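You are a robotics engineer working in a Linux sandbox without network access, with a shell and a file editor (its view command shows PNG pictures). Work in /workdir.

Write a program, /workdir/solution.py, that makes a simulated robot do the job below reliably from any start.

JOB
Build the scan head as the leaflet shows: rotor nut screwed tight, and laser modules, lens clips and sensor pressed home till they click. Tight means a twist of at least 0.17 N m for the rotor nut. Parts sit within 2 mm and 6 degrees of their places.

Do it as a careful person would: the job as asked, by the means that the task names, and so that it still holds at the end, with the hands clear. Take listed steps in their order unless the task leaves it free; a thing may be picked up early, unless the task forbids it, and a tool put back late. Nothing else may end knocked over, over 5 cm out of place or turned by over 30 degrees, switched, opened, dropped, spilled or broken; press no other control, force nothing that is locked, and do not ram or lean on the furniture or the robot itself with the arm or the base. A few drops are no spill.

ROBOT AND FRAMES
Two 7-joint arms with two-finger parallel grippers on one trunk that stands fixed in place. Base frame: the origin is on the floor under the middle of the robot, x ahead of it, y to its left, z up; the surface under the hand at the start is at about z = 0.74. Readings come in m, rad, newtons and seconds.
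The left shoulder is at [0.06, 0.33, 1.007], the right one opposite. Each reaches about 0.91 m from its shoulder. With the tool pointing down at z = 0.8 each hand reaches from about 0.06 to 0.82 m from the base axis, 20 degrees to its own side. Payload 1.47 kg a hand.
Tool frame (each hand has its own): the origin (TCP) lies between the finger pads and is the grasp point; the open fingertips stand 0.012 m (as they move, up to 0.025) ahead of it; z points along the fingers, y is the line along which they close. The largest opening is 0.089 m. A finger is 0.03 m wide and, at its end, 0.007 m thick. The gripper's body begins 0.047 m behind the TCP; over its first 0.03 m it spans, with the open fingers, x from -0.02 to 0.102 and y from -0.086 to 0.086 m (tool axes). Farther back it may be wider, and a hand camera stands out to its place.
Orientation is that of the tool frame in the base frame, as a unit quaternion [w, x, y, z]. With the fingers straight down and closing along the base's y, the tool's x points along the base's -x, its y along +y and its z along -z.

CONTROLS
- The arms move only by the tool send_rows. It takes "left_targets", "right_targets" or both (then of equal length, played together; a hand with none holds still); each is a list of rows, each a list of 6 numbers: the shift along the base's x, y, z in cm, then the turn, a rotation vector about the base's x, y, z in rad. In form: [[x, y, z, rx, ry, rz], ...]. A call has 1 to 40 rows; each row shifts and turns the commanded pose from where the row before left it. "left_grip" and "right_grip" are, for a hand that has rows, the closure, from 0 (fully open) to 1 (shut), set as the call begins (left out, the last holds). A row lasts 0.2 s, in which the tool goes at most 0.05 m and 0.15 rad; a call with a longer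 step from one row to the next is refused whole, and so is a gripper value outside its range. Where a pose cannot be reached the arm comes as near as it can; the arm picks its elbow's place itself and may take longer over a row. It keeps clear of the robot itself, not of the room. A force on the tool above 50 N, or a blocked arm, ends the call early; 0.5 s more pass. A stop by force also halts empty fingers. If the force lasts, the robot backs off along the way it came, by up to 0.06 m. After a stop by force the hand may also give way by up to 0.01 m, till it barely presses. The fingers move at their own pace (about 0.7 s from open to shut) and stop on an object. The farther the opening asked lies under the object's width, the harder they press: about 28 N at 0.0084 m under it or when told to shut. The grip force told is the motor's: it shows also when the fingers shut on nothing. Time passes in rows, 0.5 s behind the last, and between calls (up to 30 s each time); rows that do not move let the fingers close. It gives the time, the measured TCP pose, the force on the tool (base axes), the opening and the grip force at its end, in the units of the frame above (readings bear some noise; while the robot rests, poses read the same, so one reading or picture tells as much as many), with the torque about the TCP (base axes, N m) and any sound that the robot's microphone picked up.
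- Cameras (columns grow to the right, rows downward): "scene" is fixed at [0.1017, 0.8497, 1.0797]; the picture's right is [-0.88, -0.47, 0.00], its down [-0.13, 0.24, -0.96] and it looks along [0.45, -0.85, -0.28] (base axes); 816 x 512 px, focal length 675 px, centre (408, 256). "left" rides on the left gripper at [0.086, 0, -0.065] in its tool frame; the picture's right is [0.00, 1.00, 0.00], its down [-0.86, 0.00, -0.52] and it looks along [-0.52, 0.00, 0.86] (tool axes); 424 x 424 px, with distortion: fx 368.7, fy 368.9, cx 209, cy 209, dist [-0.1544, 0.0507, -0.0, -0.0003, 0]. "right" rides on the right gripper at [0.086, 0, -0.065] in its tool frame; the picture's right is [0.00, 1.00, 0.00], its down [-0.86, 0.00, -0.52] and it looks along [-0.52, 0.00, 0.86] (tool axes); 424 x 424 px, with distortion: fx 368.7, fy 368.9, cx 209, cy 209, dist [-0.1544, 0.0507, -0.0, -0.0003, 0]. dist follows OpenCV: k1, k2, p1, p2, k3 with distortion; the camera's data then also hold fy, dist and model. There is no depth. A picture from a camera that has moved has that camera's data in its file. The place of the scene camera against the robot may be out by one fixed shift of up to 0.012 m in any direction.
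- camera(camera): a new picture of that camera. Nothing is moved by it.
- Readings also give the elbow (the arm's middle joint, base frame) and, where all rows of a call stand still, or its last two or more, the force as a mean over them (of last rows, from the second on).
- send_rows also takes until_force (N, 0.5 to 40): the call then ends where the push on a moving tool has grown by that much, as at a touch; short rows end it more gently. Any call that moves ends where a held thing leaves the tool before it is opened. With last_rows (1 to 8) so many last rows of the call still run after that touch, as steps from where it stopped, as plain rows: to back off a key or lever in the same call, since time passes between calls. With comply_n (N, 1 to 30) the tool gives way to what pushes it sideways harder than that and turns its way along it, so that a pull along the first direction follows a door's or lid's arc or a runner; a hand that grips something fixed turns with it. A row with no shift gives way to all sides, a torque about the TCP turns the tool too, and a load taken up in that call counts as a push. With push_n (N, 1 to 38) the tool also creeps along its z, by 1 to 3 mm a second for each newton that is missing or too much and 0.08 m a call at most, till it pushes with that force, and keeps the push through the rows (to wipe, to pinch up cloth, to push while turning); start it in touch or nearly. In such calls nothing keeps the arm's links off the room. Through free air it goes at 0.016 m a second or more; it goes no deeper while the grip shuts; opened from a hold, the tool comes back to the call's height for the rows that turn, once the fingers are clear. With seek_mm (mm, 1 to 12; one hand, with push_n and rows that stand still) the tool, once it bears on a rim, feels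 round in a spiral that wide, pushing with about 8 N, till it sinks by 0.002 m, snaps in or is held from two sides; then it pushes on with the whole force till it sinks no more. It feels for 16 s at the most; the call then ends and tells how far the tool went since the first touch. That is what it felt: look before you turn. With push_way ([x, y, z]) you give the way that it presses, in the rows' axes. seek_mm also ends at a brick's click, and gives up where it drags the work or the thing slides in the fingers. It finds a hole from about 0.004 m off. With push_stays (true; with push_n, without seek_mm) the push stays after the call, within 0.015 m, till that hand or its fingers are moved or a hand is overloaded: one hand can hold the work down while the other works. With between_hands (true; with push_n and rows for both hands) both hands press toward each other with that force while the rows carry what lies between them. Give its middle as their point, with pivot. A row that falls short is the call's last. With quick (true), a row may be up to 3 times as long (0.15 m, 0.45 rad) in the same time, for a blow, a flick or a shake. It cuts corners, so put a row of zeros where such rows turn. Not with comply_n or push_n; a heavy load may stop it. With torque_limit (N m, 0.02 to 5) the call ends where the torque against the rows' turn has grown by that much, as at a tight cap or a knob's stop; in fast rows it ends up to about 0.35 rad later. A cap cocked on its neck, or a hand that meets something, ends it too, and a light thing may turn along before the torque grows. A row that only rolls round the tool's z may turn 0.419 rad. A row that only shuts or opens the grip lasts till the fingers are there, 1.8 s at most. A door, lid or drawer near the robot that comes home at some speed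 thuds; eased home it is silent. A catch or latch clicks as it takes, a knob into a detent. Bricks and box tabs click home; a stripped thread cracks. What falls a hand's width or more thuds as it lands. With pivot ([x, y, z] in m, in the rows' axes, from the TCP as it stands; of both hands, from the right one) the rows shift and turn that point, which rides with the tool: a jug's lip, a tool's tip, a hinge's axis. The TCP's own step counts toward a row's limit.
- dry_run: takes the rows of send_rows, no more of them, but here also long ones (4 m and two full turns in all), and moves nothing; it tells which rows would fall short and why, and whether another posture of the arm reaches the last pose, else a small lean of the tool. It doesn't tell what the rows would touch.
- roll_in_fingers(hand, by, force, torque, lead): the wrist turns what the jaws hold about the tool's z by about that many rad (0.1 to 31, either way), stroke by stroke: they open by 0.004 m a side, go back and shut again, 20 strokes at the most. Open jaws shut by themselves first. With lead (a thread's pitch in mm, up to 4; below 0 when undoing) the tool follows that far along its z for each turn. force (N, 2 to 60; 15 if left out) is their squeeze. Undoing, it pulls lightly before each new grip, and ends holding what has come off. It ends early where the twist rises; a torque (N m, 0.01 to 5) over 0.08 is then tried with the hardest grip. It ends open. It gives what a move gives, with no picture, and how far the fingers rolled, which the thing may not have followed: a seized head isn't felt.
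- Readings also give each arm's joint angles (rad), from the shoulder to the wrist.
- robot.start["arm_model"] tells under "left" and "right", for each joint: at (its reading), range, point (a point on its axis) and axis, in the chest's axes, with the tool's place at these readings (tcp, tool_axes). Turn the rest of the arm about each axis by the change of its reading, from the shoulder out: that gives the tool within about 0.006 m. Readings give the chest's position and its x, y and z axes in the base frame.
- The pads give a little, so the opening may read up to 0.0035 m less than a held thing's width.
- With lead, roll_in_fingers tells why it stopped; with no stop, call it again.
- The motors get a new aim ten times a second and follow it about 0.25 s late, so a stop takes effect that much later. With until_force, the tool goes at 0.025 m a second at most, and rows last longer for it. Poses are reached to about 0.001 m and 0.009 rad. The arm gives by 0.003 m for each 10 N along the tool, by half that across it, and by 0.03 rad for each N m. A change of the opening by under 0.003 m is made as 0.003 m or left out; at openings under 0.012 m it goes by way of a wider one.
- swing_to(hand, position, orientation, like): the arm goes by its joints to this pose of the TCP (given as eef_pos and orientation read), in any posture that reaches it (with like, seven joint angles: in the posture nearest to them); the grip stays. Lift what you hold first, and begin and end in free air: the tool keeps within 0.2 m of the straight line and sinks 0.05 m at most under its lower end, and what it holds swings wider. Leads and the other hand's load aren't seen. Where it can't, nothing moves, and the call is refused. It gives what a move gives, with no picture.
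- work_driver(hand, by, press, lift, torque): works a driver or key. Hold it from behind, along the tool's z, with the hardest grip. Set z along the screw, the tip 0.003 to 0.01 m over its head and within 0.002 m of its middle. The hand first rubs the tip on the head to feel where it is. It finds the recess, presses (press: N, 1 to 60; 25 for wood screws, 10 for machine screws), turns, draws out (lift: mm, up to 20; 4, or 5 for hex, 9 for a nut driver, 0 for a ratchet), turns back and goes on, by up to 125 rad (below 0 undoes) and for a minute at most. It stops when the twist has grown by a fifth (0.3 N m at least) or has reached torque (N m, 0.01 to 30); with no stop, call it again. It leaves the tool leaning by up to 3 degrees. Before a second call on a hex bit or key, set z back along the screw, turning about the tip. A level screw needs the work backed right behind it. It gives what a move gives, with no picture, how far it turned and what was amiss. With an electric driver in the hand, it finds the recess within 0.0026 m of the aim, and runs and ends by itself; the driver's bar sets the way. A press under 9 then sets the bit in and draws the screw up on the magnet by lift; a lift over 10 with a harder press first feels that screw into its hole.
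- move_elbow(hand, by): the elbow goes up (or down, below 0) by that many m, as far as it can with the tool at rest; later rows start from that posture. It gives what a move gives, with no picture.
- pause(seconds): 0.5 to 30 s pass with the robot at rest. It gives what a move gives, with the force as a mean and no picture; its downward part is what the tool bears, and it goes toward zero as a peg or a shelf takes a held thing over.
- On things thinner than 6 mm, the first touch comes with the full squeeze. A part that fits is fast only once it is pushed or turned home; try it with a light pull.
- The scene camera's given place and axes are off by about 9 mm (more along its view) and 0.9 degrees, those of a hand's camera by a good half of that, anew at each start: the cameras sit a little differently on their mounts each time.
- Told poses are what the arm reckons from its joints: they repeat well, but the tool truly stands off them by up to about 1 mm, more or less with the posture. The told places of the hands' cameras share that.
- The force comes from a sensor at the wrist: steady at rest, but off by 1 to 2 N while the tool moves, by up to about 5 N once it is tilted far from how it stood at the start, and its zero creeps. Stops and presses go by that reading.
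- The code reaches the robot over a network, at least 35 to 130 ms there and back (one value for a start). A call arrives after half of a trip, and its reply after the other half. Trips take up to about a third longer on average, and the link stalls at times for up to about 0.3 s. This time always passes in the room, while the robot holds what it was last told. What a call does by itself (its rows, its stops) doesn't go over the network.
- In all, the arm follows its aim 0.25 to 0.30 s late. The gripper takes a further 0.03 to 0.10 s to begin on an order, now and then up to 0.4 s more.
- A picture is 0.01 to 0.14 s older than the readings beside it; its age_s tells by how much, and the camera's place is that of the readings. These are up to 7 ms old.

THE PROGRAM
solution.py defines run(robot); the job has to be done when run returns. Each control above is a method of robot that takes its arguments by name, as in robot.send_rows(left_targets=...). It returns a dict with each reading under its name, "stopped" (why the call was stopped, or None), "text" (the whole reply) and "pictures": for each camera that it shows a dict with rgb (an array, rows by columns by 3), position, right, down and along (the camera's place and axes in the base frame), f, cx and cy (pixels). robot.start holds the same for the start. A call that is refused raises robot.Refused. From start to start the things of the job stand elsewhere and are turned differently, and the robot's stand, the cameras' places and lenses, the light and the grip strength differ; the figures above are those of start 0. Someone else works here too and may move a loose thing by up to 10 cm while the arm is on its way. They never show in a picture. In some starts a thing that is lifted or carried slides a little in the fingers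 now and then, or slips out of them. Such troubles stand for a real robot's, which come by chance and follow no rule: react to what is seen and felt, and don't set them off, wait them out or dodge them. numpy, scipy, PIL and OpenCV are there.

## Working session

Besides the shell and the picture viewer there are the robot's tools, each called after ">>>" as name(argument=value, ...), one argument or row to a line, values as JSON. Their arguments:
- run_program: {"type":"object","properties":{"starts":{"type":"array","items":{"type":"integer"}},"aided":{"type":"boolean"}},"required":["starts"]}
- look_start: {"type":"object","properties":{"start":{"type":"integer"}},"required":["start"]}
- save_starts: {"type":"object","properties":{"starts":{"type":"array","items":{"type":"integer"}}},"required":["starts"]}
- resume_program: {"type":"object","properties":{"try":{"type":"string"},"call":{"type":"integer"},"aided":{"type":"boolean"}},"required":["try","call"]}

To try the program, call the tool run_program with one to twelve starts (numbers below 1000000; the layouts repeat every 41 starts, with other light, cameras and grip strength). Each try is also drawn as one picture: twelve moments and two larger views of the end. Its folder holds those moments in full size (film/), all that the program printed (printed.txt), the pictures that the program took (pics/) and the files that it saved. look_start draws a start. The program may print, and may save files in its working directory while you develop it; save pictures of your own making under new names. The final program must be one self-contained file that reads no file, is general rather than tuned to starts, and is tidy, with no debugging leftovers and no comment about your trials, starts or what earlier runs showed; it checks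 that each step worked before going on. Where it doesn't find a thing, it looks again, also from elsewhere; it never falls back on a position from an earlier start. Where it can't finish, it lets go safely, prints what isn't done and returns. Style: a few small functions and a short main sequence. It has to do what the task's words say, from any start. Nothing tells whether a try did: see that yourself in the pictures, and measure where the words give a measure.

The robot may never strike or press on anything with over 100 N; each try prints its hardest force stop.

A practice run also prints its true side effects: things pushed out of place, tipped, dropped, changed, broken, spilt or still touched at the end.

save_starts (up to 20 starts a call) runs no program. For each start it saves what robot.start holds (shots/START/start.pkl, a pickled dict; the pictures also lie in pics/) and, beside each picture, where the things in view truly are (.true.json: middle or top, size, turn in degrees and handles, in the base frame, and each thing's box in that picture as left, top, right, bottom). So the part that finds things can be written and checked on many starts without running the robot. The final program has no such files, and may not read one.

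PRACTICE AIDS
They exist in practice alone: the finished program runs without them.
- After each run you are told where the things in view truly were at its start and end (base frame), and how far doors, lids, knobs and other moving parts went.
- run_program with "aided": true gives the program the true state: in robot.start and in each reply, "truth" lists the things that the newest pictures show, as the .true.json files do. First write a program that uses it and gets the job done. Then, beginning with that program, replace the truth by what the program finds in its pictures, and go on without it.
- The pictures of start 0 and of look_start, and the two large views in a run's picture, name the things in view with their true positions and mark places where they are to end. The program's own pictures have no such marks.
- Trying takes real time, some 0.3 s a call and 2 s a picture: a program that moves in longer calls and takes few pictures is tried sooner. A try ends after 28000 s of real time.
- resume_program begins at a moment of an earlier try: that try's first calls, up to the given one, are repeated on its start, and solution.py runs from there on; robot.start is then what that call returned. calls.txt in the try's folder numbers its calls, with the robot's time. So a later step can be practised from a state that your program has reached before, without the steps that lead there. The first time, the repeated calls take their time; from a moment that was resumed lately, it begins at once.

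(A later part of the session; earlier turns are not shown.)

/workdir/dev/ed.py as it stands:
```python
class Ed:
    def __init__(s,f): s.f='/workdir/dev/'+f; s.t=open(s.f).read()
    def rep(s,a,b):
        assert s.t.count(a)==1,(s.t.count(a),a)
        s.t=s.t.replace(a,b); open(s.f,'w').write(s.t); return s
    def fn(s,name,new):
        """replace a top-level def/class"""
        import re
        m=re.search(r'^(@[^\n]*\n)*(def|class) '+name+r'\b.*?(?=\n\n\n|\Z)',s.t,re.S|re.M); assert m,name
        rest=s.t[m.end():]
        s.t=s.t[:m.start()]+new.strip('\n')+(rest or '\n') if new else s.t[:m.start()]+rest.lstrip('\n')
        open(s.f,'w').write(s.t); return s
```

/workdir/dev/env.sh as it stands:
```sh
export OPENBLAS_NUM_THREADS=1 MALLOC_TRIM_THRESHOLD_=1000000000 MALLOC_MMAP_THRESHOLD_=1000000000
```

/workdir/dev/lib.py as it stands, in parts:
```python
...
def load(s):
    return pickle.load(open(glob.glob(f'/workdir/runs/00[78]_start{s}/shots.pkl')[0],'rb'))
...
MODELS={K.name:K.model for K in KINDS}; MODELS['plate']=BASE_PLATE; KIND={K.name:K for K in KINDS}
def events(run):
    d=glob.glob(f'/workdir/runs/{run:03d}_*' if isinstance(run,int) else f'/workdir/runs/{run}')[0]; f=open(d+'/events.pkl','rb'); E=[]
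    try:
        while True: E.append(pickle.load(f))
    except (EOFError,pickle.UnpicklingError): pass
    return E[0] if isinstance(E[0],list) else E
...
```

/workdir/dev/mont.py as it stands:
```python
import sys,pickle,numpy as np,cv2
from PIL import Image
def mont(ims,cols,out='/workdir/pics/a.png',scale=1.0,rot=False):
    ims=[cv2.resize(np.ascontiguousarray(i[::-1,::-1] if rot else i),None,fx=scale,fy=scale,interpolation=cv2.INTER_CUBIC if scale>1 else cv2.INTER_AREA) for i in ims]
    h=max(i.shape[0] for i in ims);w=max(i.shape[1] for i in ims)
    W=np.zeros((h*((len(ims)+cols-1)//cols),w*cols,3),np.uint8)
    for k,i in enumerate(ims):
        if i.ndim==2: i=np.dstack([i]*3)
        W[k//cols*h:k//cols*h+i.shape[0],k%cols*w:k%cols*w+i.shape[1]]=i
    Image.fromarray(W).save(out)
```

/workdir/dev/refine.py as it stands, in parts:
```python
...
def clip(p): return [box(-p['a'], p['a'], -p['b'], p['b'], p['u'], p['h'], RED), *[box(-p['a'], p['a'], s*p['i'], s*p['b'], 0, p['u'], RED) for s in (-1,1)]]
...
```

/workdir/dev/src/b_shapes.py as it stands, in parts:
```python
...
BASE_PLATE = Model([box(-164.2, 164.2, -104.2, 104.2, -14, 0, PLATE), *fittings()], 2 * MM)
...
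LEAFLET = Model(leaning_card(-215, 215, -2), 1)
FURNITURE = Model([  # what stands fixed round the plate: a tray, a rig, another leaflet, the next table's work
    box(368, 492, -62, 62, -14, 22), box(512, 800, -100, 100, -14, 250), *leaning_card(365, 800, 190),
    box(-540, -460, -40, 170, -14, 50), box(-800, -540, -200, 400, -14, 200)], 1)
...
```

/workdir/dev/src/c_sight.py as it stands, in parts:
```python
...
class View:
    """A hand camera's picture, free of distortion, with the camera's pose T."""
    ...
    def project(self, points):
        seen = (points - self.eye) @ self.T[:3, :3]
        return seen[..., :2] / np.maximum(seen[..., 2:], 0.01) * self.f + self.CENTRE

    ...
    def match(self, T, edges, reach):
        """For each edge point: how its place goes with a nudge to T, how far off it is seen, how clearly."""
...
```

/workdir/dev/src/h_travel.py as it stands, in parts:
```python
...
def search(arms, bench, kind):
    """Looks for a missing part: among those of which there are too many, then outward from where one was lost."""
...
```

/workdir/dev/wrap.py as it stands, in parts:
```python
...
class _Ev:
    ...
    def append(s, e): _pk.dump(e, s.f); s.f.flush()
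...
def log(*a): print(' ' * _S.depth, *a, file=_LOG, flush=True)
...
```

```bash
cd /workdir/dev; . ./env.sh; for s in 21 22 23 24 25 26; do echo "== $s"; python brief.py 024_start$s 0 1100 | sed -E 's/, (True|False) \[/ \1 [/g'; done
```

```text
== 21
beam  l0/0 w12 @505,203,757 up-0.0,-0.0,1.0>P2 | INJECT drop beam mirror [585 64 822] | put_in injected drop | LOSE beam mirror [595 65 839] | HUNT beam mirror 0.09 [587, 62, 757 ], [0., 0., 1.] False [ 1.99, -0.97, 0. ], 0 | beam  r0/0 w12 @587,64,757 up0.0,0.0,1.0>P2 | =163
colli r0/0 w24 @702,-53,756 up0.0,-0.0,1.0>P1 | NOTRIGHT collimator lens 1 | =196
colli r0/0 w24 @400,-36,756 up-0.0,-0.0,1.0>P2 | NOTRIGHT collimator lens 1 | =225
colli l0/0 w24 @544,82,756 up-0.0,-0.0,1.0>P0 | INJECT drop collimator lens [540 14 790] | put_in injected drop | LOSE collimator lens [547 22 806] | HUNT collimator lens 0.09 [521, 79, 746 ], [0., 1., 0.] False [ 0.97, -0.93, 0.9 ], 90 | colli l0/0 w24 @383,38,756 up-0.0,-0.0,1.0>P0 | =282
laser l65/25 w30 @430,108,750 up1.0,0.0,0.0>505,187,760 | laser l0/0 w30 @693,112,750 up1.0,-0.0,0.0>714,104,750 | laser l65/25 w30 @699,98,750 up1.0,0.0,0.0>744,189,760 | pick the fingers missed a laser module | LOSE laser module [698 98 749] | HUNT laser module 0.025 [700, 95, 750 ], [1., 0., 0.] False [ 1.33, -1.76, 0. ], 90 | laser l25/65 w30 @700,95,750 up1.0,0.0,0.0>468,240,760 | laser l25/65 w20 @512,174,761 up-0.0,1.0,0.0>498,171,740 | INJECT drop laser module [474 193 810] | set_down injected drop | LOSE laser module [494 177 816] | HUNT laser module 0.09 [546, 210, 755 ], [ 0., 0., -1.] False [ 2.36, -1.31, 0. ], 180 | laser l0/0 w20 @456,248,761 up-0.0,1.0,0.0>535,115,760 | laser l0/0 w30 @649,221,750 up1.0,0.0,0.0>648,164,750 | laser l25/65 w30 @663,159,750 up1.0,0.0,0.0>752,218,760 | laser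 l25/65 w20 @739,226,761 up-0.0,1.0,-0.0>632,99,740 | laser r25/65 w20 @521,120,761 up0.0,1.0,0.0>446,142,740 | set_down there is no free way | laser r25/65 w20 @489,108,761 up-0.0,1.0,0.0>478,223,740 | laser l0/0 w20 @476,227,755 up-0.0,-0.0,1.0>P0 | =582
laser l0/0 w20 @631,101,755 up0.0,-0.0,1.0>P1 | pick a laser module doesn't lie as it seemed to | LOSE laser module [631 100 755] | HUNT laser module 0.025 None None | > search ['laser module'] n=597  | LOSE collimator lens [708 282 755] | laser l0/0 w20 @535,81,755 up-0.0,0.0,1.0>P1 | =618
clamp r0/0 w26 @391,-175,744 up0.0,0.0,1.0>P0 | INJECT drop clamp ring [ 505 -186 841] | put_in injected drop | LOSE clamp ring [ 520 -194 845] | HUNT clamp ring 0.09 [ 461, -175, 757], [0.06, 0.01, 1. ] True [-0.18, -0.37, -0.45], 180 | LOSE clamp ring [ 461 -175 757] | HUNT clamp ring 0.025 [ 461, -175, 757], [ 0.64, 0.06, -0.77] True [-0.17, -0.25, -0.23], 180 | WO | clamp r6/5 w26 @462,-175,758 up0.6,0.1,-0.8>530,-317,754 | pick a clamp ring doesn't lie as it seemed to | LOSE clamp ring [ 461 -175 757] | HUNT clamp ring 0.025 [ 461, -175, 757], [ 0.66, -0.08, 0.75] True [-0.22, -0.45, -0.56], 180 | WO | clamp r6/4 w26 @462,-175,757 up0.7,-0.1,0.8>530,-319,749 | pick a clamp ring doesn't lie as it seemed to | LOSE clamp ring [ 461 -175 757] | HUNT clamp ring 0.025 [ 461 , -175, 757], [ 0.62, 0.05, -0.78] True [-0.2 , -0.18, -0.04], 180 | WO | clamp r7/7 w26 @462,-175,758 up0.6,0.1,-0.8>530,-317,754 | pick a clamp ring doesn't lie as it seemed to | LOSE clamp ring [ 461 -175 757] | HUNT clamp ring 0.025 [ 461 , -175, 757], [ 0.69, -0.04, 0.72] True [-0.2 , -0.42, -0.62], 180 |
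long  r0/0 w24 @477,-444,752 up-0.0,-0.0,1.0>P0 | INJECT drop long scan lens [ 516 -338 811] | put_in injected drop | LOSE long scan lens [ 500 -334 823] | HUNT long scan lens 0.09 None None | > search ['long scan lens'] n=1014  | HUNT long scan lens 0.1 None None | long  r0/0 w26 @428,-463,751 up-0.0,1.0,-0.0>449,-432,752 | long  r0/0 w26 @459,-423,751 up0.0,1.0,-0.0>449,-432,752 | long  r45/45 w26 @459,-423,752 up0.0,1.0,0.0>430,-432,785 | long  r45/45 w24 @423,-424,785 up1.0,-0.0,-0.0>499,-376,740 | long  r0/0 w24 @499,-376,753 up0.0,-0.0,1.0>P0 | =1143
lens  r0/0 w30 @590,-319,747 up1.0,-0.0,-0.0>550,124,747 | lens  l25/65 w30 @546,133,747 up1.0,0.0,-0.0>467,154,740 | INJECT drop lens clip [467 153 870] | set_down injected drop | LOSE lens clip [483 155 878] | HUNT lens clip 0.09 [503, 214 , 745], [ 0.95, 0.01, -0.31] True [ 21, 199 , -23], 1 | LOSE lens clip [503 214 745] | HUNT lens clip 0.025 [502, 213, 746], [ 0.98, 0.02, -0.19] True [ 20, 198, -22], 1 | WO | lens  l4/15 w30 @502,214,746 up1.0,0.0,-0.2>498,217,747 | lens  r25/25 w30 @593,-412,747 up1.0,-0.0,-0.0>416,-445,747 | lens  r25/65 w30 @489,216,747 up1.0,-0.0,-0.0>571,196,740 | lens  l0/0 w30 @572,198,749 up0.0,-0.0,1.0>P0 | =1270
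senso r0/0 w30 @708,-229,749 up1.0,-0.0,0.0>542,117,749 | INJECT drop sensor [542 117 819] | set_down injected drop | LOSE sensor [530 114 819] | HUNT sensor 0.09 [544, 130, 749 ], [1., 0., 0.] False [ 4.61, 115, -21 ], 0 | senso l25/65 w18 @543,134,749 up1.0,-0.0,0.0>502,132,740 | senso r0/0 w18 @502,132,755 up-0.0,-0.0,1.0>P0 | =1376
== 22
LOSE collimator lens [655 116 756] | colli l0/0 w24 @532,162,756 up0.0,0.0,1.0>P1 | =187
laser l0/0 w30 @630,100,749 up1.0,0.0,0.0>606,163,750 | laser r65/25 w30 @602,149,750 up1.0,0.0,0.0>567,199,760 | laser l25/65 w30 @420,163,750 up1.0,0.0,0.0>436,142,760 | #316 swin l 0 t=588 p=[407 148 838] F=[ 0.7 -0.1 1.1] M=[-0. | set_down stopped left hand: the held thing left the tool; th | LOSE laser module [422 162 825] | HUNT laser module 0.09 None None | > search ['laser module'] n=328  | LOSE sensor [ 491 -442 749] | HUNT laser module 0.1 None None | laser r25/65 w20 @553,201,761 up-0.0,1.0,0.0>458,164,740 | laser l0/0 w20 @457,166,755 up-0.0,-0.0,1.0>P1 | =403
laser l25/65 w30 @357,306,750 up-1.0,-0.0,0.0>513,209,760 | #464 send l 2 t=1022 p=[352 296 821] F=[ 0.3 -0.1 0.7] M=[-0 | set_down stopped in row 2 left hand: the held thing left the | LOSE laser module [356 305 799] | HUNT laser module 0.09 [296, 339, 750 ], [1., 0., 0.] False [0.16, 0.68, 0. ], 90 | None | WO | laser r0/0 w30 @296,340,749 up1.0,0.0,0.0>421,113,750 | laser l0/0 w30 @434,122,750 up1.0,0.0,0.0>478,130,750 | laser l25/65 w30 @464,136,750 up1.0,0.0,0.0>420,168,760 | laser r25/65 w20 @428,157,761 up0.0,1.0,0.0>487,149,740 | laser l0/0 w20 @486,151,755 up-0.0,-0.0,1.0>P3 | =579
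polyg r0/0 w50 @338,-106,746 up-0.0,0.0,1.0>P0 | INJECT drop polygon mirror [ 562 -224 829] | put_in injected drop | LOSE polygon mirror [ 560 -229 836 ] | HUNT polygon mirror 0.09 [ 560, -294, 755], [0.17, 0.4 , 0.9 ] True [-0.82, -1.08, -0.11], 154 | LOSE polygon mirror [ 560 -294 755] | HUNT polygon mirror 0.025 [ 560, -294, 755], [0.18, 0.4 , 0.9 ] True [-0.82, -1.07, -0.11], 154 | WO | polyg r4/4 w50 @560,-294,756 up0.2,0.4,0.9>538,-376,751 | polyg r0/0 w50 @540,-378,746 up-0.0,0.0,1.0>P0 | =647
long  r0/0 w24 @695,-416,753 up-0.0,-0.0,1.0>P0 | INJECT drop long scan lens [ 607 -295 842] | put_in injected drop | LOSE long scan lens [ 598 -301 855] | HUNT long scan lens 0.09 [ 578, -392, 751 ], [0., 1., 0.] False [-1.18, 0.14, -0.1 ], 90 | long  r25/65 w26 @580,-392,752 up-0.0,1.0,-0.0>411,-422,785 | long  r25/65 w24 @405,-412,785 up1.0,0.0,0.0>409,-403,740 | set_down something is in the way on the bench | long  r0/0 w24 @402,-411,753 up-0.0,0.0,1.0>P0 | =760
None | WO | None | > making_room ['lens clip'] n=765  | WO | None | lens  r0/0 w30 @339,-252,747 up1.0,-0.0,-0.0>398,-419,747 | set_down a lens clip has slipped out | LOSE lens clip [ 402 -411 757] | HUNT lens clip 0.09 [ 388 , -417, 746 ], [1., 0., 0.] False [ -89 , -197, -20 ], 0 | lens  r65/25 w30 @389,-418,747 up1.0,-0.0,-0.0>439,-419,740 | lens  r65/25 w30 @627,-420,747 up1.0,0.0,-0.0>634,-395,740 | pick the fingers missed a lens clip | LOSE lens clip [ 627 -420 746] | HUNT lens clip 0.025 None None | None | WO | None | > making_room ['lens clip'] n=839  | WO | None | lens  r0/0 w30 @439,-419,749 up-0.0,-0.0,1.0>P1 | #852 swin r 0 t=2107 p=[ 457 -374 846] F=[ 0.6 1.2 -0.3] M=[ | put_in stopped right hand: the held thing left the tool; the | LOSE lens clip [ 456 -375 818] | HUNT lens clip 0.09 [ 452, -379, 748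 ], [0., 0., 1.] False [ -25, -159, -18 ], 0 | lens  r0/0 w30 @453,-379,749 up-0.0,-0.0,1.0>P1 | INJECT drop lens clip [ 477 -259 810] | put_in injected drop | LOSE lens clip [ 495 -254 818] | HUNT lens clip 0.09 [ 415, -234, 760], [1. , 0. , 0.02] True [-62, -14, -6.07],
senso r0/0 w30 @356,-298,749 up1.0,-0.0,0.0>530,-388,749 | senso r0/0 w30 @540,-398,749 up1.0,-0.0,-0.0>530,-388,749 | INJECT drop sensor [ 530 -387 798] | set_down injected drop | LOSE sensor [ 536 -408 799] | HUNT sensor 0.09 [ 506, -368, 753], [ 0.02, -0.15, -0.99] True [ 28, -148, -13], 0 | LOSE sensor [ 506 -368 753] | HUNT sensor 0.025 [ 506, -368, 753], [-0. , -0.11, -0.99] True [ 28, -148, -13], 0 | WO | senso r7/0 w18 @506,-368,753 up-0.0,-0.1,-1.0>512,-377,770 | senso r25/65 w18 @512,-376,755 up-0.0,-0.0,-1.0>504,-343,749 | senso r25/65 w18 @496,-331,749 up1.0,0.0,0.0>655,192,740 | senso l0/0 w18 @656,192,755 up-0.0,-0.0,1.0>P0 | =1278
== 23
laser l25/65 w30 @664,205,750 up1.0,0.0,0.0>590,340,760 | laser l25/65 w30 @396,250,750 up1.0,0.0,0.0>397,410,760 | laser l0/0 w30 @426,305,750 up1.0,0.0,0.0>422,289,750 | #218 swin l 0 t=420 p=[435 285 818] F=[ 0.1 -0.2 0.1] M=[ 0. | set_down stopped left hand: the held thing left the tool; th | LOSE laser module [435 285 800] | HUNT laser module 0.09 [437 , 285, 750 ], [-1., 0., 0.] False [ 1.8 , -0.33, 0. ], 90 | laser l25/65 w30 @436,287,750 up1.0,0.0,0.0>451,348,760 | laser l25/65 w20 @440,339,761 up-0.0,1.0,0.0>481,370,740 | #263 swin l 0 t=539 p=[483 365 832] F=[ 0.9 -1.5 -0.4] M=[0. | set_down stopped left hand: the held thing left the tool; th | LOSE laser module [479 375 814] | HUNT laser module 0.09 [441, 408, 755 ], [0., 0., 1.] False [ 1.06, -0.41, 0. ], 0 | laser l25/65 w20 @580,351,761 up-0.0,1.0,0.0>568,357,740 | laser l0/0 w20 @440,409,755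 up-0.0,0.0,1.0>P0 | #301 swin l 0 t=645 p=[456 295 830 ] F=[-0.4 -1.4 0. ] M=[ 0 | put_in stopped left hand: the held thing left the tool; the  | LOSE laser module [456 298 805] | HUNT laser module 0.09 [439 , 221, 750 ], [1., 0.
clamp r0/0 w26 @532,-171,744 up0.0,-0.0,1.0>P0 | INJECT drop clamp ring [562 -74 830] | put_in injected drop | LOSE clamp ring [545 -83 833] | HUNT clamp ring 0.09 [562, -75 , 784], [ 0.54, -0.04, 0.84] True [ 0.58, -0.1 , 0.18], 0 | LOSE clamp ring [562 -75 784] | HUNT clamp ring 0.025 [562, -74, 784], [ 0.58, 0.08, -0.81] True [0.62, 0.07, 0.44], 0 | WO | clamp r7/6 w26 @563,-75,784 up0.6,0.1,-0.8>551,-213,754 | clamp r0/0 w26 @549,-213,744 up0.0,-0.0,1.0>P0 | =768
long  r0/0 w24 @386,-300,753 up-0.0,0.0,1.0>P0 | INJECT drop long scan lens [478 -69 810] | put_in injected drop | LOSE long scan lens [484 -54 822] | HUNT long scan lens 0.09 [480, -70 , 781], [-0.26, -0.11, 0.96] True [2.26, 0.2 , 0.13], 15 | LOSE long scan lens [480 -70 781] | HUNT long scan lens 0.025 [480, -70, 781], [-0.26, -0.14, 0.95] True [2.71, 0.15, 0.05], 15 | WO | long  r8/15 w24 @481,-71,781 up-0.3,-0.1,0.9>512,-214,740 | long  r0/0 w24 @512,-214,753 up-0.0,-0.0,1.0>P0 | =876
lens  r25/65 w30 @346,-164,747 up1.0,0.0,-0.0>457,-198,740 | lens  r0/0 w30 @456,-198,749 up0.0,-0.0,1.0>P1 | INJECT drop lens clip [ 478 -109 810] | put_in injected drop | LOSE lens clip [ 468 -102 818] | HUNT lens clip 0.09 None None | > search ['lens clip'] n=924  | LOSE collimator lens [499 478 756] | LOSE collimator lens [567 432 756] | LOSE beam mirror [ 456 -321 753] | LOSE beam mirror [ 326 -321 753] | LOSE beam mirror [ 612 -320 753] | lens  r0/0 w30 @485,-207,747 up1.0,-0.0,-0.0>504,-199,747 | lens  r25/65 w30 @513,-202,747 up1.0,0.0,0.0>548,-271,740 | lens  r0/0 w30 @549,-271,749 up-0.0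,-0.0,1.0>P1 | =1006
senso r25/25 w30 @678,-101,749 up1.0,0.0,0.0>560,-224,749 | INJECT drop sensor [ 560 -223 818] | set_down injected drop | LOSE sensor [ 565 -197 818] | HUNT sensor 0.09 [ 515, -169, 749 ], [1., 0., 0.] False [ 37, -99, -18 ], 0 | senso r0/0 w18 @515,-170,749 up1.0,0.0,0.0>459,-238,749 | senso r65/25 w18 @451,-226,749 up1.0,0.0,0.0>466,-221,740 | senso r0/0 w18 @467,-221,755 up0.0,0.0,1.0>P0 | =1137
== 24
None | WO | laser l60/60 w43 @897,228,750 up1.0,-0.0,-0.0>613,196,750 | laser l25/65 w30 @609,209,750 up1.0,0.0,0.0>769,218,760 | laser l25/65 w20 @760,231,761 up-0.0,1.0,-0.0>662,258,740 | laser l0/0 w20 @661,259,755 up0.0,-0.0,1.0>P3 | =449
long  r0/0 w24 @550,-251,753 up-0.0,0.0,1.0>P0 | pick a long scan lens doesn't lie as it seemed to | LOSE long scan lens [ 550 -251 752] | HUNT long scan lens 0.025 None None | > search ['long scan lens'] n=519  | long  r0/0 w24 @622,-318,753 up0.0,-0.0,1.0>P0 | INJECT drop long scan lens [ 577 -120 809] | put_in injected drop | LOSE long scan lens [ 593 -125 823] | HUNT long scan lens 0.09 [ 577, -120, 766], [0., 0., 1.] True [ 2.76, 0.15, -0.81], 0 | LOSE long scan lens [ 577 -120 766] | HUNT long scan lens 0.025 [ 577, -120, 766], [-0. , -0.01, 1. ] True [ 2.94, 0.16, -0.73], 0 | WO | long  r1/0 w24 @578,-121,766 up-0.0,-0.0,1.0>597,-250,740 | long  r0/0 w24 @597,-251,753 up0.0,-0.0,1.0>P0 | =608
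lens  r0/0 w30 @739,-167,747 up1.0,-0.0,-0.0>595,-271,747 | INJECT drop lens clip [ 690 -219 803] | set_down injected drop | LOSE lens clip [ 673 -222 803] | HUNT lens clip 0.09 None None | > search ['lens clip'] n=634  | LOSE sensor [ 813 -344 749] | HUNT lens clip 0.1 None None | lens  r25/25 w30 @692,-218,747 up1.0,-0.0,-0.0>523,285,747 | lens  l25/65 w30 @521,278,747 up1.0,-0.0,-0.0>577,348,740 | lens  l0/0 w30 @578,349,749 up0.0,-0.0,1.0>P0 | =846
senso r25/25 w30 @777,-1,749 up1.0,0.0,0.0>630,-288,749 | senso r25/65 w18 @640,-298,749 up1.0,-0.0,0.0>515,-301,740 | INJECT drop sensor [ 515 -301 830] | set_down injected drop | LOSE sensor [ 526 -290 844] | HUNT sensor 0.09 [ 606, -351, 747], [-0.24, -0.97, 0.03] True [ -52, -225, -26], 0 | LOSE sensor [ 606 -351 747] | HUNT sensor 0.025 [ 610 , -347, 749 ], [-1., 0., 0.] False [ -48 , -221, -25 ], 0 | senso r0/0 w30 @611,-348,749 up-1.0,0.0,0.0>660,-339,749 | pick a sensor doesn't lie as it seemed to | LOSE sensor [ 610 -347 749 ] | HUNT sensor 0.025 [ 610, -347, 749 ], [-1., 0., 0.] False [ -48, -221, -25 ], 0 | senso r0/0 w30 @611,-348,749 up-1.0,0.0,0.0>660,-339,749 | pick a sensor doesn't lie as it seemed to | LOSE sensor [ 610 -347 749 ] | HUNT sensor 0.025 [ 610, -347, 749 ], [1., 0., 0.] False [ -48, -221, -25 ], 0 | senso r0/0 w30 @610,-348,749 up1.0,0.0,0.0>630,-288,749 | senso r25/65 w18 @640,-300,749 up1.0,-0.0,-0.0>515,-301,740 | senso r0/0 w18 @515,-302,755 up-0.0,0.0,1.0>P0 | =1008
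== 25
colli l0/0 w24 @449,113,756 up-0.0,0.0,1.0>P1 | INJECT drop collimator lens [589 114 790] | put_in injected drop | LOSE collimator lens [594 112 806] | HUNT collimator lens 0.09 [590, 114, 769], [-0.02, -0.01, 1. ] True [ 0.12, -0.58, -0.59], 0 | LOSE collimator lens [590 114 769] | HUNT collimator lens 0.025 [590, 114, 769 ], [-0.02, -0.01, 1. ] True [ 0.13, -0.66, -0.6 ], 0 | WO | colli l1/0 w14 @590,114,769 up-0.0,-0.0,1.0>602,236,740 | pick a collimator lens doesn't lie as it seemed to | LOSE collimator lens [590 114 769 ] | HUNT collimator lens 0.025 [590 , 114, 769], [-0.01, -0. , 1. ] True [ 0.1 , -0.47, -0.74], 0 | WO | colli l1/0 w14 @590,115,769 up-0.0,-0.0,1.0>602,236,740 | pick a collimator lens doesn't lie as it seemed to | LOSE collimator lens [590 114 769] | HUNT collimator lens 0.025 [590, 114 , 769], [-0.02, -0. , 1. ] True [ 0.11, -0.5 , -0.77], 0 | WO | colli l1/0 w14 @590,114,769 up-0.0,-0.0,1.0>640,409,740 | pick a collimator lens doesn't lie as it seemed to | LOSE collimator lens [590 114 769] | HUNT collimator lens 0.025 [590, 114, 769], [-0.02, -0.01, 1. ]
laser l25/65 w30 @800,106,750 up1.0,0.0,0.0>788,262,760 | INJECT drop laser module [763 192 805] | set_down injected drop | LOSE laser module [787 198 814] | HUNT laser module 0.09 [772, 164, 755 ], [0., 0., 1.] False [-0.45, 0.43, 0. ], 0 | None | WO | laser l15/15 w43 @773,164,755 up-0.0,-0.0,1.0>611,256,740 | laser l0/0 w20 @611,257,755 up0.0,-0.0,1.0>P0 | =363
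laser l0/0 w30 @691,248,750 up1.0,0.0,0.0>673,334,750 | #374 swin l 0 t=755 p=[666 318 820] F=[ 0.5 0.1 -0.3] M=[-0. | set_down stopped left hand: the held thing left the tool; th | LOSE laser module [666 317 801] | HUNT laser module 0.09 [722, 340, 750 ], [-1., 0., 0.] False [ 0.13, -1.85, 0. ], 90 | laser l0/0 w30 @515,284,750 up1.0,0.0,0.0>571,287,750 | laser l25/65 w30 @557,282,750 up1.0,0.0,0.0>663,340,760 | laser l25/65 w20 @653,352,761 up-0.0,1.0,0.0>514,279,740 | laser l0/0 w20 @516,280,755 up0.0,-0.0,1.0>P1 | =455
clamp r0/0 w26 @429,-70,744 up-0.0,-0.0,1.0>P0 | INJECT drop clamp ring [554 -55 840] | put_in injected drop | LOSE clamp ring [563 -61 844] | HUNT clamp ring 0.09 [554, -55, 757], [ 0.11, -0.02, 0.99] True [ 0.34, -0.74, -0.75], 0 | LOSE clamp ring [554 -55 757] | HUNT clamp ring 0.025 [554, -55, 757], [ 0.11, -0.03, 0.99] True [ 0.27, -0.74, -0.75], 0 | WO | clamp r11/15 w26 @554,-56,757 up0.1,-0.0,1.0>564,-204,740 | clamp r0/0 w26 @565,-205,744 up0.0,-0.0,1.0>P0 | =691
long  r0/0 w24 @701,-260,753 up0.0,-0.0,1.0>P0 | INJECT drop long scan lens [577 -70 810] | put_in injected drop | LOSE long scan lens [582 -73 822] | HUNT long scan lens 0.09 [577, -70, 765], [-0., -0., 1.] True [-0.04, -0.64, -1.39], 0 | LOSE long scan lens [577 -70 765] | HUNT long scan lens 0.025 [578, -70, 765], [-0. , -0.01, 1. ] True [ 0.04, -0.66, -1.23], 0 | WO | long  r0/0 w24 @578,-71,766 up-0.0,-0.0,1.0>544,-204,740 | long  r0/0 w24 @544,-204,752 up0.0,0.0,1.0>P0 | =802
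lens  r0/0 w30 @493,-313,747 up1.0,0.0,0.0>503,-271,747 | lens  r65/25 w30 @503,-262,747 up1.0,-0.0,-0.0>555,-254,740 | pick the fingers missed a lens clip | LOSE lens clip [ 502 -262 746] | HUNT lens clip 0.025 [ 502, -261, 746 ], [1., 0., 0.] False [-0.02, 0.02, -0.1 ], 90 | lens  l25/65 w30 @503,-262,747 up1.0,0.0,0.0>550,-227,740 | INJECT drop lens clip [ 549 -226 830] | set_down injected drop | LOSE lens clip [ 544 -239 838] | HUNT lens clip 0.09 [ 498 , -214, 748 ], [ 0., 0., -1.] False [ 0.4 , -0.27, -0.1 ], 180 | lens  r25/65 w14 @499,-214,749 up0.0,-0.0,-1.0>494,-221,755 | lens  r25/65 w14 @500,-232,755 up-0.0,1.0,-0.0>446,-181,740 | lens  r0/0 w30 @446,-182,749 up0.0,-0.0,1.0>P0 | =953
senso r12/12 w30 @785,-103,749 up1.0,0.0,0.0>629,-231,749 | senso l65/25 w18 @614,-231,749 up1.0,-0.0,0.0>626,-207,740 | INJECT drop sensor [ 625 -207 809] | set_down injected drop | LOSE sensor [ 616 -205 825] | HUNT sensor 0.09 [ 624, -207, 755 ], [0., 0., 1.] False [ -36, -132, -19 ], 0 | senso r0/0 w18 @625,-208,755 up-0.0,-0.0,1.0>P0 | =1021
== 26
laser l0/0 w30 @533,326,749 up1.0,0.0,0.0>534,358,750 | laser l65/25 w30 @547,351,750 up1.0,-0.0,0.0>580,363,760 | laser l0/0 w20 @570,352,761 up0.0,1.0,0.0>580,363,760 | #318 send l 2 t=595 p=[570 353 829] F=[ 0.2 0.4 -0.2] M=[-0. | set_down stopped in row 2 left hand: the held thing left the | LOSE laser module [569 353 811] | HUNT laser module 0.09 [588, 291, 750 ], [-1., 0., 0.] False [0.25, 0.61, 0. ], 90 | laser l25/65 w30 @588,292,750 up-1.0,0.0,0.0>596,316,760 | laser l25/65 w20 @606,304,761 up0.0,1.0,0.0>552,350,740 | laser l0/0 w20 @551,348,755 up-0.0,-0.0,1.0>P1 | =383
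laser l0/0 w20 @661,336,761 up-0.0,1.0,0.0>641,337,760 | laser l25/65 w20 @630,327,762 up0.0,1.0,0.0>617,317,740 | #408 send l 3 t=848 p=[619 318 867] F=[0.6 1.7 0.3] M=[-0.23 | set_down stopped in row 3 left hand: the held thing left the | LOSE laser module [628 326 851] | HUNT laser module 0.09 [627, 326, 761 ], [0., 1., 0.] False [-0.13, 0.11, 0.4 ], 90 | laser l25/65 w20 @628,326,762 up-0.0,1.0,0.0>617,317,740 | #433 swin l 0 t=921 p=[603 310 837 ] F=[ 0.5 0.9 -0.3] M=[-0 | set_down stopped left hand: the held thing left the tool; th | LOSE laser module [604 320 819] | HUNT laser module 0.09 [575, 401, 750 ], [-1., 0., 0.] False [ 0.16, -0.12, 0. ], 90 | None | WO | laser l0/0 w43 @575,402,750 up-1.0,-0.0,0.0>577,365,750 | laser l25/65 w30 @737,325,750 up1.0,0.0,0.0>413,273,760 | laser l0/0 w30 @588,355,750 up-1.0,-0.0,0.0>666,321,750 | laser l65/25 w30 @658,333,750 up-1.0,0.0,0.0>723,259,760 | #503 send l 3 t=1086 p=[642 323 877 ] F=[0.6 2.7 1.6] M=[-0. | set_down stopped in row 3 left hand: the held thing left the | LOSE laser module [657 333 860] | HUNT laser module 0.09 [59
laser l25/65 w20 @476,281,761 up-0.0,1.0,0.0>572,298,740 | INJECT drop laser module [436 267 810] | set_down injected drop | LOSE laser module [432 282 819] | HUNT laser module 0.09 [365, 347, 750 ], [1., 0., 0.] False [3.11, 0.82, 0. ], 90 | laser l25/65 w30 @361,347,750 up1.0,0.0,-0.0>472,270,760 | laser r25/65 w20 @480,259,761 up0.0,1.0,0.0>503,233,740 | laser l0/0 w20 @502,234,755 up-0.0,-0.0,1.0>P3 | =703
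polyg r0/0 w50 @700,-328,746 up0.0,-0.0,1.0>P0 | INJECT drop polygon mirror [ 612 -123 829 ] | put_in injected drop | LOSE polygon mirror [ 628 -133 835 ] | HUNT polygon mirror 0.09 [ 612, -123, 773], [-0.01, 0. , 1. ] True [ 0.48, 1.27, -0.73], 0 | LOSE polygon mirror [ 612 -123 773] | HUNT polygon mirror 0.025 [ 612 , -123, 773], [ 0., -0., 1.] True [ 0.5 , 1.32, -0.59], 0 | WO | None | > making_room ['polygon mirror'] n=753  | WO | None | LOSE polygon mirror [ 612 -123 773] | HUNT polygon mirror 0.025 [ 612 , -123, 773], [ 0., -0., 1.] True [ 0.5 , 1.33, -0.59], 0 | WO | None | > making_room ['polygon mirror'] n=769  | WO | None | LOSE polygon mirror [ 612 -123 773] | HUNT polygon mirror 0.025 [ 612 , -123, 773 ], [ 0., -0., 1.] True [ 0.5 , 1.32, -0.6 ], 0 | WO | None | > making_room ['polygon mirror'] n=785  | WO | None | LOSE polygon mirror [ 612 -123 773 ] | HUNT polygon mirror 0.025 [ 612, -123, 773], [ 0., -0., 1.] True [ 0.51, 1.31, -0.61], 0 | WO | None | > making_room ['polygon mirror'] n=801  | WO | None | LOSE polygon mirror [ 612 -123 773] | HUNT polygon mirror 0.
```

```bash
cd /workdir/dev; . ./env.sh; for s in 21 22 23 24 25 26; do grep -hE "fallen views|HUNT" /workdir/runs/024_start$s/log.txt | paste - - | sed -E 's/ *fallen views=([0-9]) ev=([-0-9.]+) ([-0-9.]+) share=([0-9.]+)\s+HUNT ([a-z]+ [a-z]{3})[a-z ]* ([0-9.]+) (None|\().*/\5:\2\7/' | tr -d '(' | sed 's/None/X/; s/ //' | uniq | tr '\n' ' '; echo; done; grep -h -B3 "fingers missed" /workdir/runs/024_*/log.txt | grep -E "until_force|left_grip': 1|right_grip': 1" | cut -c1-160; grep -n -E "HUNT (clamp|polygon)" /workdir/runs/024_start2[12]/log.txt | cut -c1-100;  grep -n -E "> hunt \['(clamp|polygon)" /workdir/runs/024_start2[12]/log.txt | cut -c1-100
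```

```text
beammir:8.8 collimatorlen:4.6 lasermod:10.2 lasermod:5.8 lasermod:-5.5X clamprin:7.3 clamprin:6.5 clamprin:5.7 clamprin:6.6 clamprin:5.6 clamprin:5.7 clamprin:6.0 clamprin:7.3 longsca:-0.4X longsca:1.7X longsca:2.5X longsca:0.4X longsca:1.3X lenscli:5.3 lenscli:6.5    fallen views=4 ev=9.7 9.7 share=1.00	    HUNT sensor 0.09 array[544.61, 130.84, 749.  ]), array[1., 0., 0.]), False) array[  4.61, 115.84, -21.  ]), 0) 
lasermod:-3.5X lasermod:-3.0X lasermod:3.4X lasermod:11.6 polygonmir:17.2 polygonmir:15.9 longsca:14.2 lenscli:10.2 lenscli:-4.9X lenscli:7.4 lenscli:9.5 lenscli:11.0 lenscli:10.5 lenscli:5.1X lenscli:2.9X lenscli:-2.6X lenscli:-1.1X lenscli:1.3X lenscli:3.6X lenscli:-2.1X lenscli:-0.3X    HUNT lens clip 0.1 X None	    fallen views=4 ev=1.3 1.3 share=0.59    HUNT lens clip 0.1 X None	    fallen views=4 ev=4.4 2.9 share=0.85    HUNT lens clip 0.1 X None	    fallen views=4 ev=1.5 1.5 share=0.52    HUNT lens clip 0.1 X None	    fallen views=4 ev=7.5 4.5 share=0.97    HUNT sensor 0.09 array[ 506.39, -368.63,  753.37]), array[ 0.02, -0.15, -0.99]), True) array[  28.39, -148.63,  -13.63]), 0)	    fallen views=4 ev=7.6 7.6 share=0.97    HUNT sensor 0.025 array[ 506.02, -368.35,  753.12]), array[-0.  , -0.11, -0.99]), True) array[  28.02, -148.35,  -13.88]), 0)	 
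lasermod:6.5 lasermod:9.0 lasermod:9.8 lasermod:1.9X lasermod:1.6X lasermod:5.4X lasermod:4.2X lasermod:2.5X lasermod:-3.2X lasermod:-1.5X lasermod:4.5X lasermod:0.3X lasermod:2.1X lasermod:-0.5X lasermod:-1.9X clamprin:6.4 clamprin:6.9 longsca:8.9 longsca:7.7 lenscli:0.6X    fallen views=4 ev=9.0 8.1 share=0.93	    HUNT sensor 0.09 array[ 515.11, -169.75,  749.  ]), array[1., 0., 0.]), False) array[ 37.11, -99.75, -18.  ]), 0) 
longsca:-4.7X longsca:10.8 longsca:10.5 lenscli:1.9X lenscli:1.6X lenscli:1.0X lenscli:0.7X lenscli:-2.6X lenscli:-1.0X lenscli:2.9X lenscli:0.8X lenscli:0.9X    HUNT lens clip 0.1 X None	    fallen views=4 ev=-2.4 -2.7 share=0.23    HUNT lens clip 0.1 X None	    fallen views=4 ev=2.7 1.1 share=0.83    HUNT lens clip 0.1 X None	    HUNT lens clip 0.1 None None    fallen views=4 ev=4.3 3.6 share=0.64	    HUNT sensor 0.09 array[ 606.66, -351.29,  747.62]), array[-0.24, -0.97,  0.03]), True) array[ -52.34, -225.29,  -26.38]), 0)    fallen views=4 ev=9.4 9.3 share=0.98	    HUNT sensor 0.025 array[ 610.7 , -347.78,  749.  ]), array[-1.,  0.,  0.]), False) array[ -48.3 , -221.78,  -25.  ]), 0)    fallen views=4 ev=8.8 8.8 share=0.96	    HUNT sensor 0.025 array[ 610.76, -347.79,  749.  ]), array[-1.,  0.,  0.]), False) array[ -48.24, -221.79,  -25.  ]), 0)    fallen views=4 ev=7.2 6.9 share=0.85	    HUNT sensor 0.025 array[ 610.34, -347.78,  749.  ]), array[1., 0., 0.]), False) array[ -48.66, -221.78,  -25.  ]), 0) 
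collimatorlen:6.6 collimatorlen:6.5 collimatorlen:6.6 collimatorlen:7.3 collimatorlen:6.3 lasermod:9.6 lasermod:8.5 clamprin:7.0 clamprin:6.8 longsca:10.6 longsca:11.0 lenscli:7.3 lenscli:7.7    fallen views=4 ev=10.1 9.8 share=1.00	    HUNT sensor 0.09 array[ 624.61, -207.32,  755.  ]), array[0., 0., 1.]), False) array[ -36.39, -132.32,  -19.  ]), 0) 
lasermod:8.2 lasermod:6.3 lasermod:6.0 lasermod:4.1 lasermod:5.3 polygonmir:15.8 polygonmir:16.4 polygonmir:16.2 polygonmir:16.5 polygonmir:16.3 polygonmir:16.2 polygonmir:16.4 polygonmir:16.5 polygonmir:16.3 polygonmir:16.4 polygonmir:16.2 polygonmir:16.4 polygonmir:16.3 polygonmir:16.4 polygonmir:16.5 polygonmir:16.3 polygonmir:16.4 polygonmir:16.2 polygonmir:16.4 polygonmir:16.3 polygonmir:16.4 
   #397 send l 2 {'until_force': 5} t=886 p=[691.1 115.2 775.1] F=[-2.  -0.4  0.3] M=[-0.03 -0.09  0.22] w=40.0 STOP the force on the tool changed by as much as
   #818 send r 2 {'until_force': 5} t=2038 p=[ 627.8 -396.4  767.9] F=[-3.4  1.1 -0.7] M=[-0.15 -0.23  0.47] w=39.6  
   #819 send r 1 {'right_grip': 1.0} t=2040 p=[ 627.8 -396.3  767.8] F=[-3.2  1.  -0.5] M=[-0.14 -0.21  0.45] w=0.0  
   #864 send r 2 {'until_force': 5} t=2027 p=[ 500.9 -238.9  769.2] F=[ 0.7 -0.8 -0.5] M=[-0.01  0.12 -0.08] w=40.0 STOP the force on the tool changed by as muc
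/workdir/runs/024_start21/log.txt:630:    HUNT clamp ring 0.09 (array([ 461.82, -175.37,  757.55]), 
/workdir/runs/024_start21/log.txt:639:    HUNT clamp ring 0.025 (array([ 461.83, -175.25,  757.77]),
/workdir/runs/024_start21/log.txt:654:    HUNT clamp ring 0.025 (array([ 461.78, -175.45,  757.44]),
/workdir/runs/024_start21/log.txt:670:    HUNT clamp ring 0.025 (array([ 461.8 , -175.18,  757.96]),
/workdir/runs/024_start21/log.txt:685:    HUNT clamp ring 0.025 (array([ 461.8 , -175.42,  757.38]),
/workdir/runs/024_start21/log.txt:701:    HUNT clamp ring 0.025 (array([ 461.82, -175.5 ,  757.33]),
/workdir/runs/024_start21/log.txt:717:    HUNT clamp ring 0.025 (array([ 461.76, -175.34,  757.15]),
/workdir/runs/024_start21/log.txt:732:    HUNT clamp ring 0.025 (array([ 461.7 , -175.35,  757.21]),
/workdir/runs/024_start22/log.txt:475:    HUNT polygon mirror 0.09 (array([ 560.18, -294.08,  755.89
/workdir/runs/024_start22/log.txt:484:    HUNT polygon mirror 0.025 (array([ 560.18, -294.07,  755.8
/workdir/runs/024_start21/log.txt:624:   > hunt ['clamp ring'] n=775 real=2281 cpu=720
/workdir/runs/024_start21/log.txt:633:   > hunt ['clamp ring'] n=790 real=2306 cpu=725
/workdir/runs/024_start21/log.txt:648:   > hunt ['clamp ring'] n=807 real=2333 cpu=732
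/workdir/runs/024_start21/log.txt:664:   > hunt ['clamp ring'] n=827 real=2357 cpu=737
/workdir/runs/024_start21/log.txt:679:   > hunt ['clamp ring'] n=846 real=2385 cpu=742
/workdir/runs/024_start21/log.txt:695:   > hunt ['clamp ring'] n=866 real=2413 cpu=747
/workdir/runs/024_start21/log.txt:711:   > hunt ['clamp ring'] n=886 real=2441 cpu=753
/workdir/runs/024_start21/log.txt:726:   > hunt ['clamp ring'] n=909 real=2477 cpu=759
/workdir/runs/024_start22/log.txt:469:   > hunt ['polygon mirror'] n=596 real=1640 cpu=515
/workdir/runs/024_start22/log.txt:478:   > hunt ['polygon mirror'] n=610 real=1694 cpu=534
```

```bash
cd /workdir/dev; . ./env.sh; cat > t31.py <<'E'
from lib import *
import re
def hunts(run):
    E=events(run); L=open(f'/workdir/runs/{run}/log.txt').read().split('\n'); out=[]
    cams={e['n']:e for e in E if e['call']=='camera'}; fits={e['pic']:e for e in E if e['call']=='fit' and e['caller']=='plate_seen'}
    for i,l in enumerate(L):
        m=re.match(r" *> hunt \['(.*)'\] n=(\d+)",l)
        if not m: continue
        j=next(j for j in range(i,len(L)) if 'HUNT' in L[j]); pics=[int(re.search(r'pic#(\d+)',x)[1]) for x in L[i:j] if 'fit[plate_seen]' in x]
        if len(pics)<2: continue
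        out.append(dict(run=run,kind=m[1],n=int(m[2]),reach=float(re.search(r' (0\.\d+) ',L[j])[1]),line=L[j].strip(),cams=[cams[p] for p in pics],fits=[fits[p] for p in pics]))
    return out
def setup(h):
    views=[]; plate=h['fits'][0]['T0']
    for c,f in zip(h['cams'],h['fits']):
        v=View(c['pic'],f['width'],inv(f['told'])@f['cam'])
        if f['share']>.6: v.T=plate@inv(f['T'])@v.T
        views.append(v)
    spot=np.mean([v.told[:3,3]+.25*v.told[:3,2] for v in views],0)
    scene=[(BASE_PLATE,plate)]+[(MODELS[n],T) for n,T in h['fits'][0]['others']]
    S=pickle.load(open(f"/workdir/runs/{h['run']}/states.pkl",'rb')); st=S[min(S)]
    return views,spot,scene,[(FURNITURE,plate)]+[(LEAFLET,T) for T in st['leaflets']]
def zoom(v,c,r=.03,px=200):
    u=v.project(np.array(c)); rp=r*v.f/norm(c-v.eye); z=px/2/rp
    return cv2.warpAffine(np.clip(v.rgb,0,255).astype('u1'),np.array([[z,0,px/2-z*u[0]],[0,z,px/2-z*u[1]]]),(px,px),flags=cv2.INTER_CUBIC)
if __name__=='__main__':
    ims=[]
    for run,n,c,r in (('024_start21',790,(.4618,-.1753,.758),.025),('024_start25',None,(.554,-.055,.758),.025),('024_start22',610,(.56,-.294,.756),.04),('024_start26',None,(.612,-.123,.774),.04),('024_start24',-1,(.692,-.218,.747),.03)):
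        H=hunts(run); name={'024_start25':'clamp','024_start26':'polygon','024_start24':'lens clip'}.get(run)
        h=next(h for h in H if h['n']==n or name and h['kind'].startswith(name)); views=setup(h)[0]
        ims+=[zoom(v,np.array(c),r,220) for v in views]
    mont(ims,4)
E
python t31.py
```

```text
(no output)
```

View /workdir/pics/a.png

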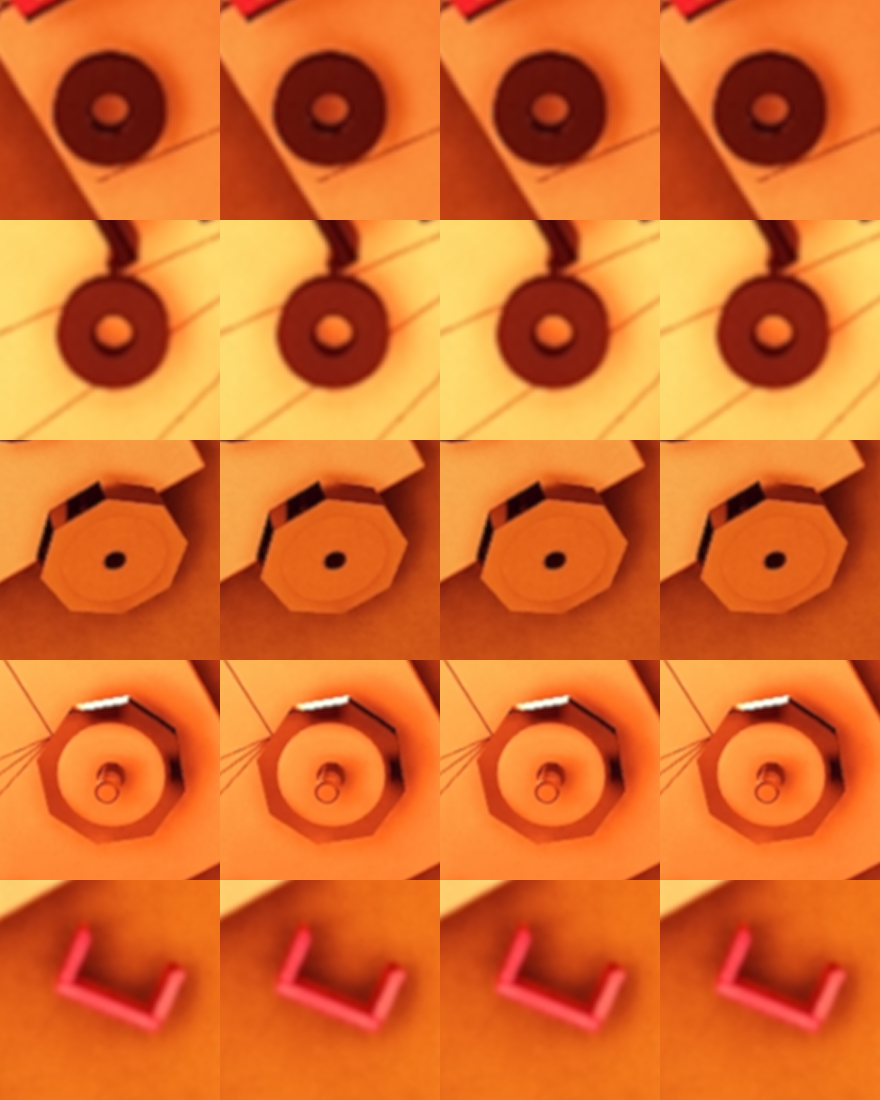

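```bash
cd /workdir/dev; . ./env.sh; python - <<'E'
from ed import Ed
t=Ed('t31.py')
t.rep("fits={e['pic']:e for e in E if e['call']=='fit' and e['caller']=='plate_seen'}","fits=[e for e in E if e['call']=='fit' and e['caller']=='plate_seen']")
t.rep("cams=[cams[p] for p in pics],fits=[fits[p] for p in pics]","cams=[cams[p] for p in cams if int(m[2])<p<=pics[0]],fits=[f for f in fits if f['pic']==pics[0]]")
E
python t31.py
```

```text
(no output)
```

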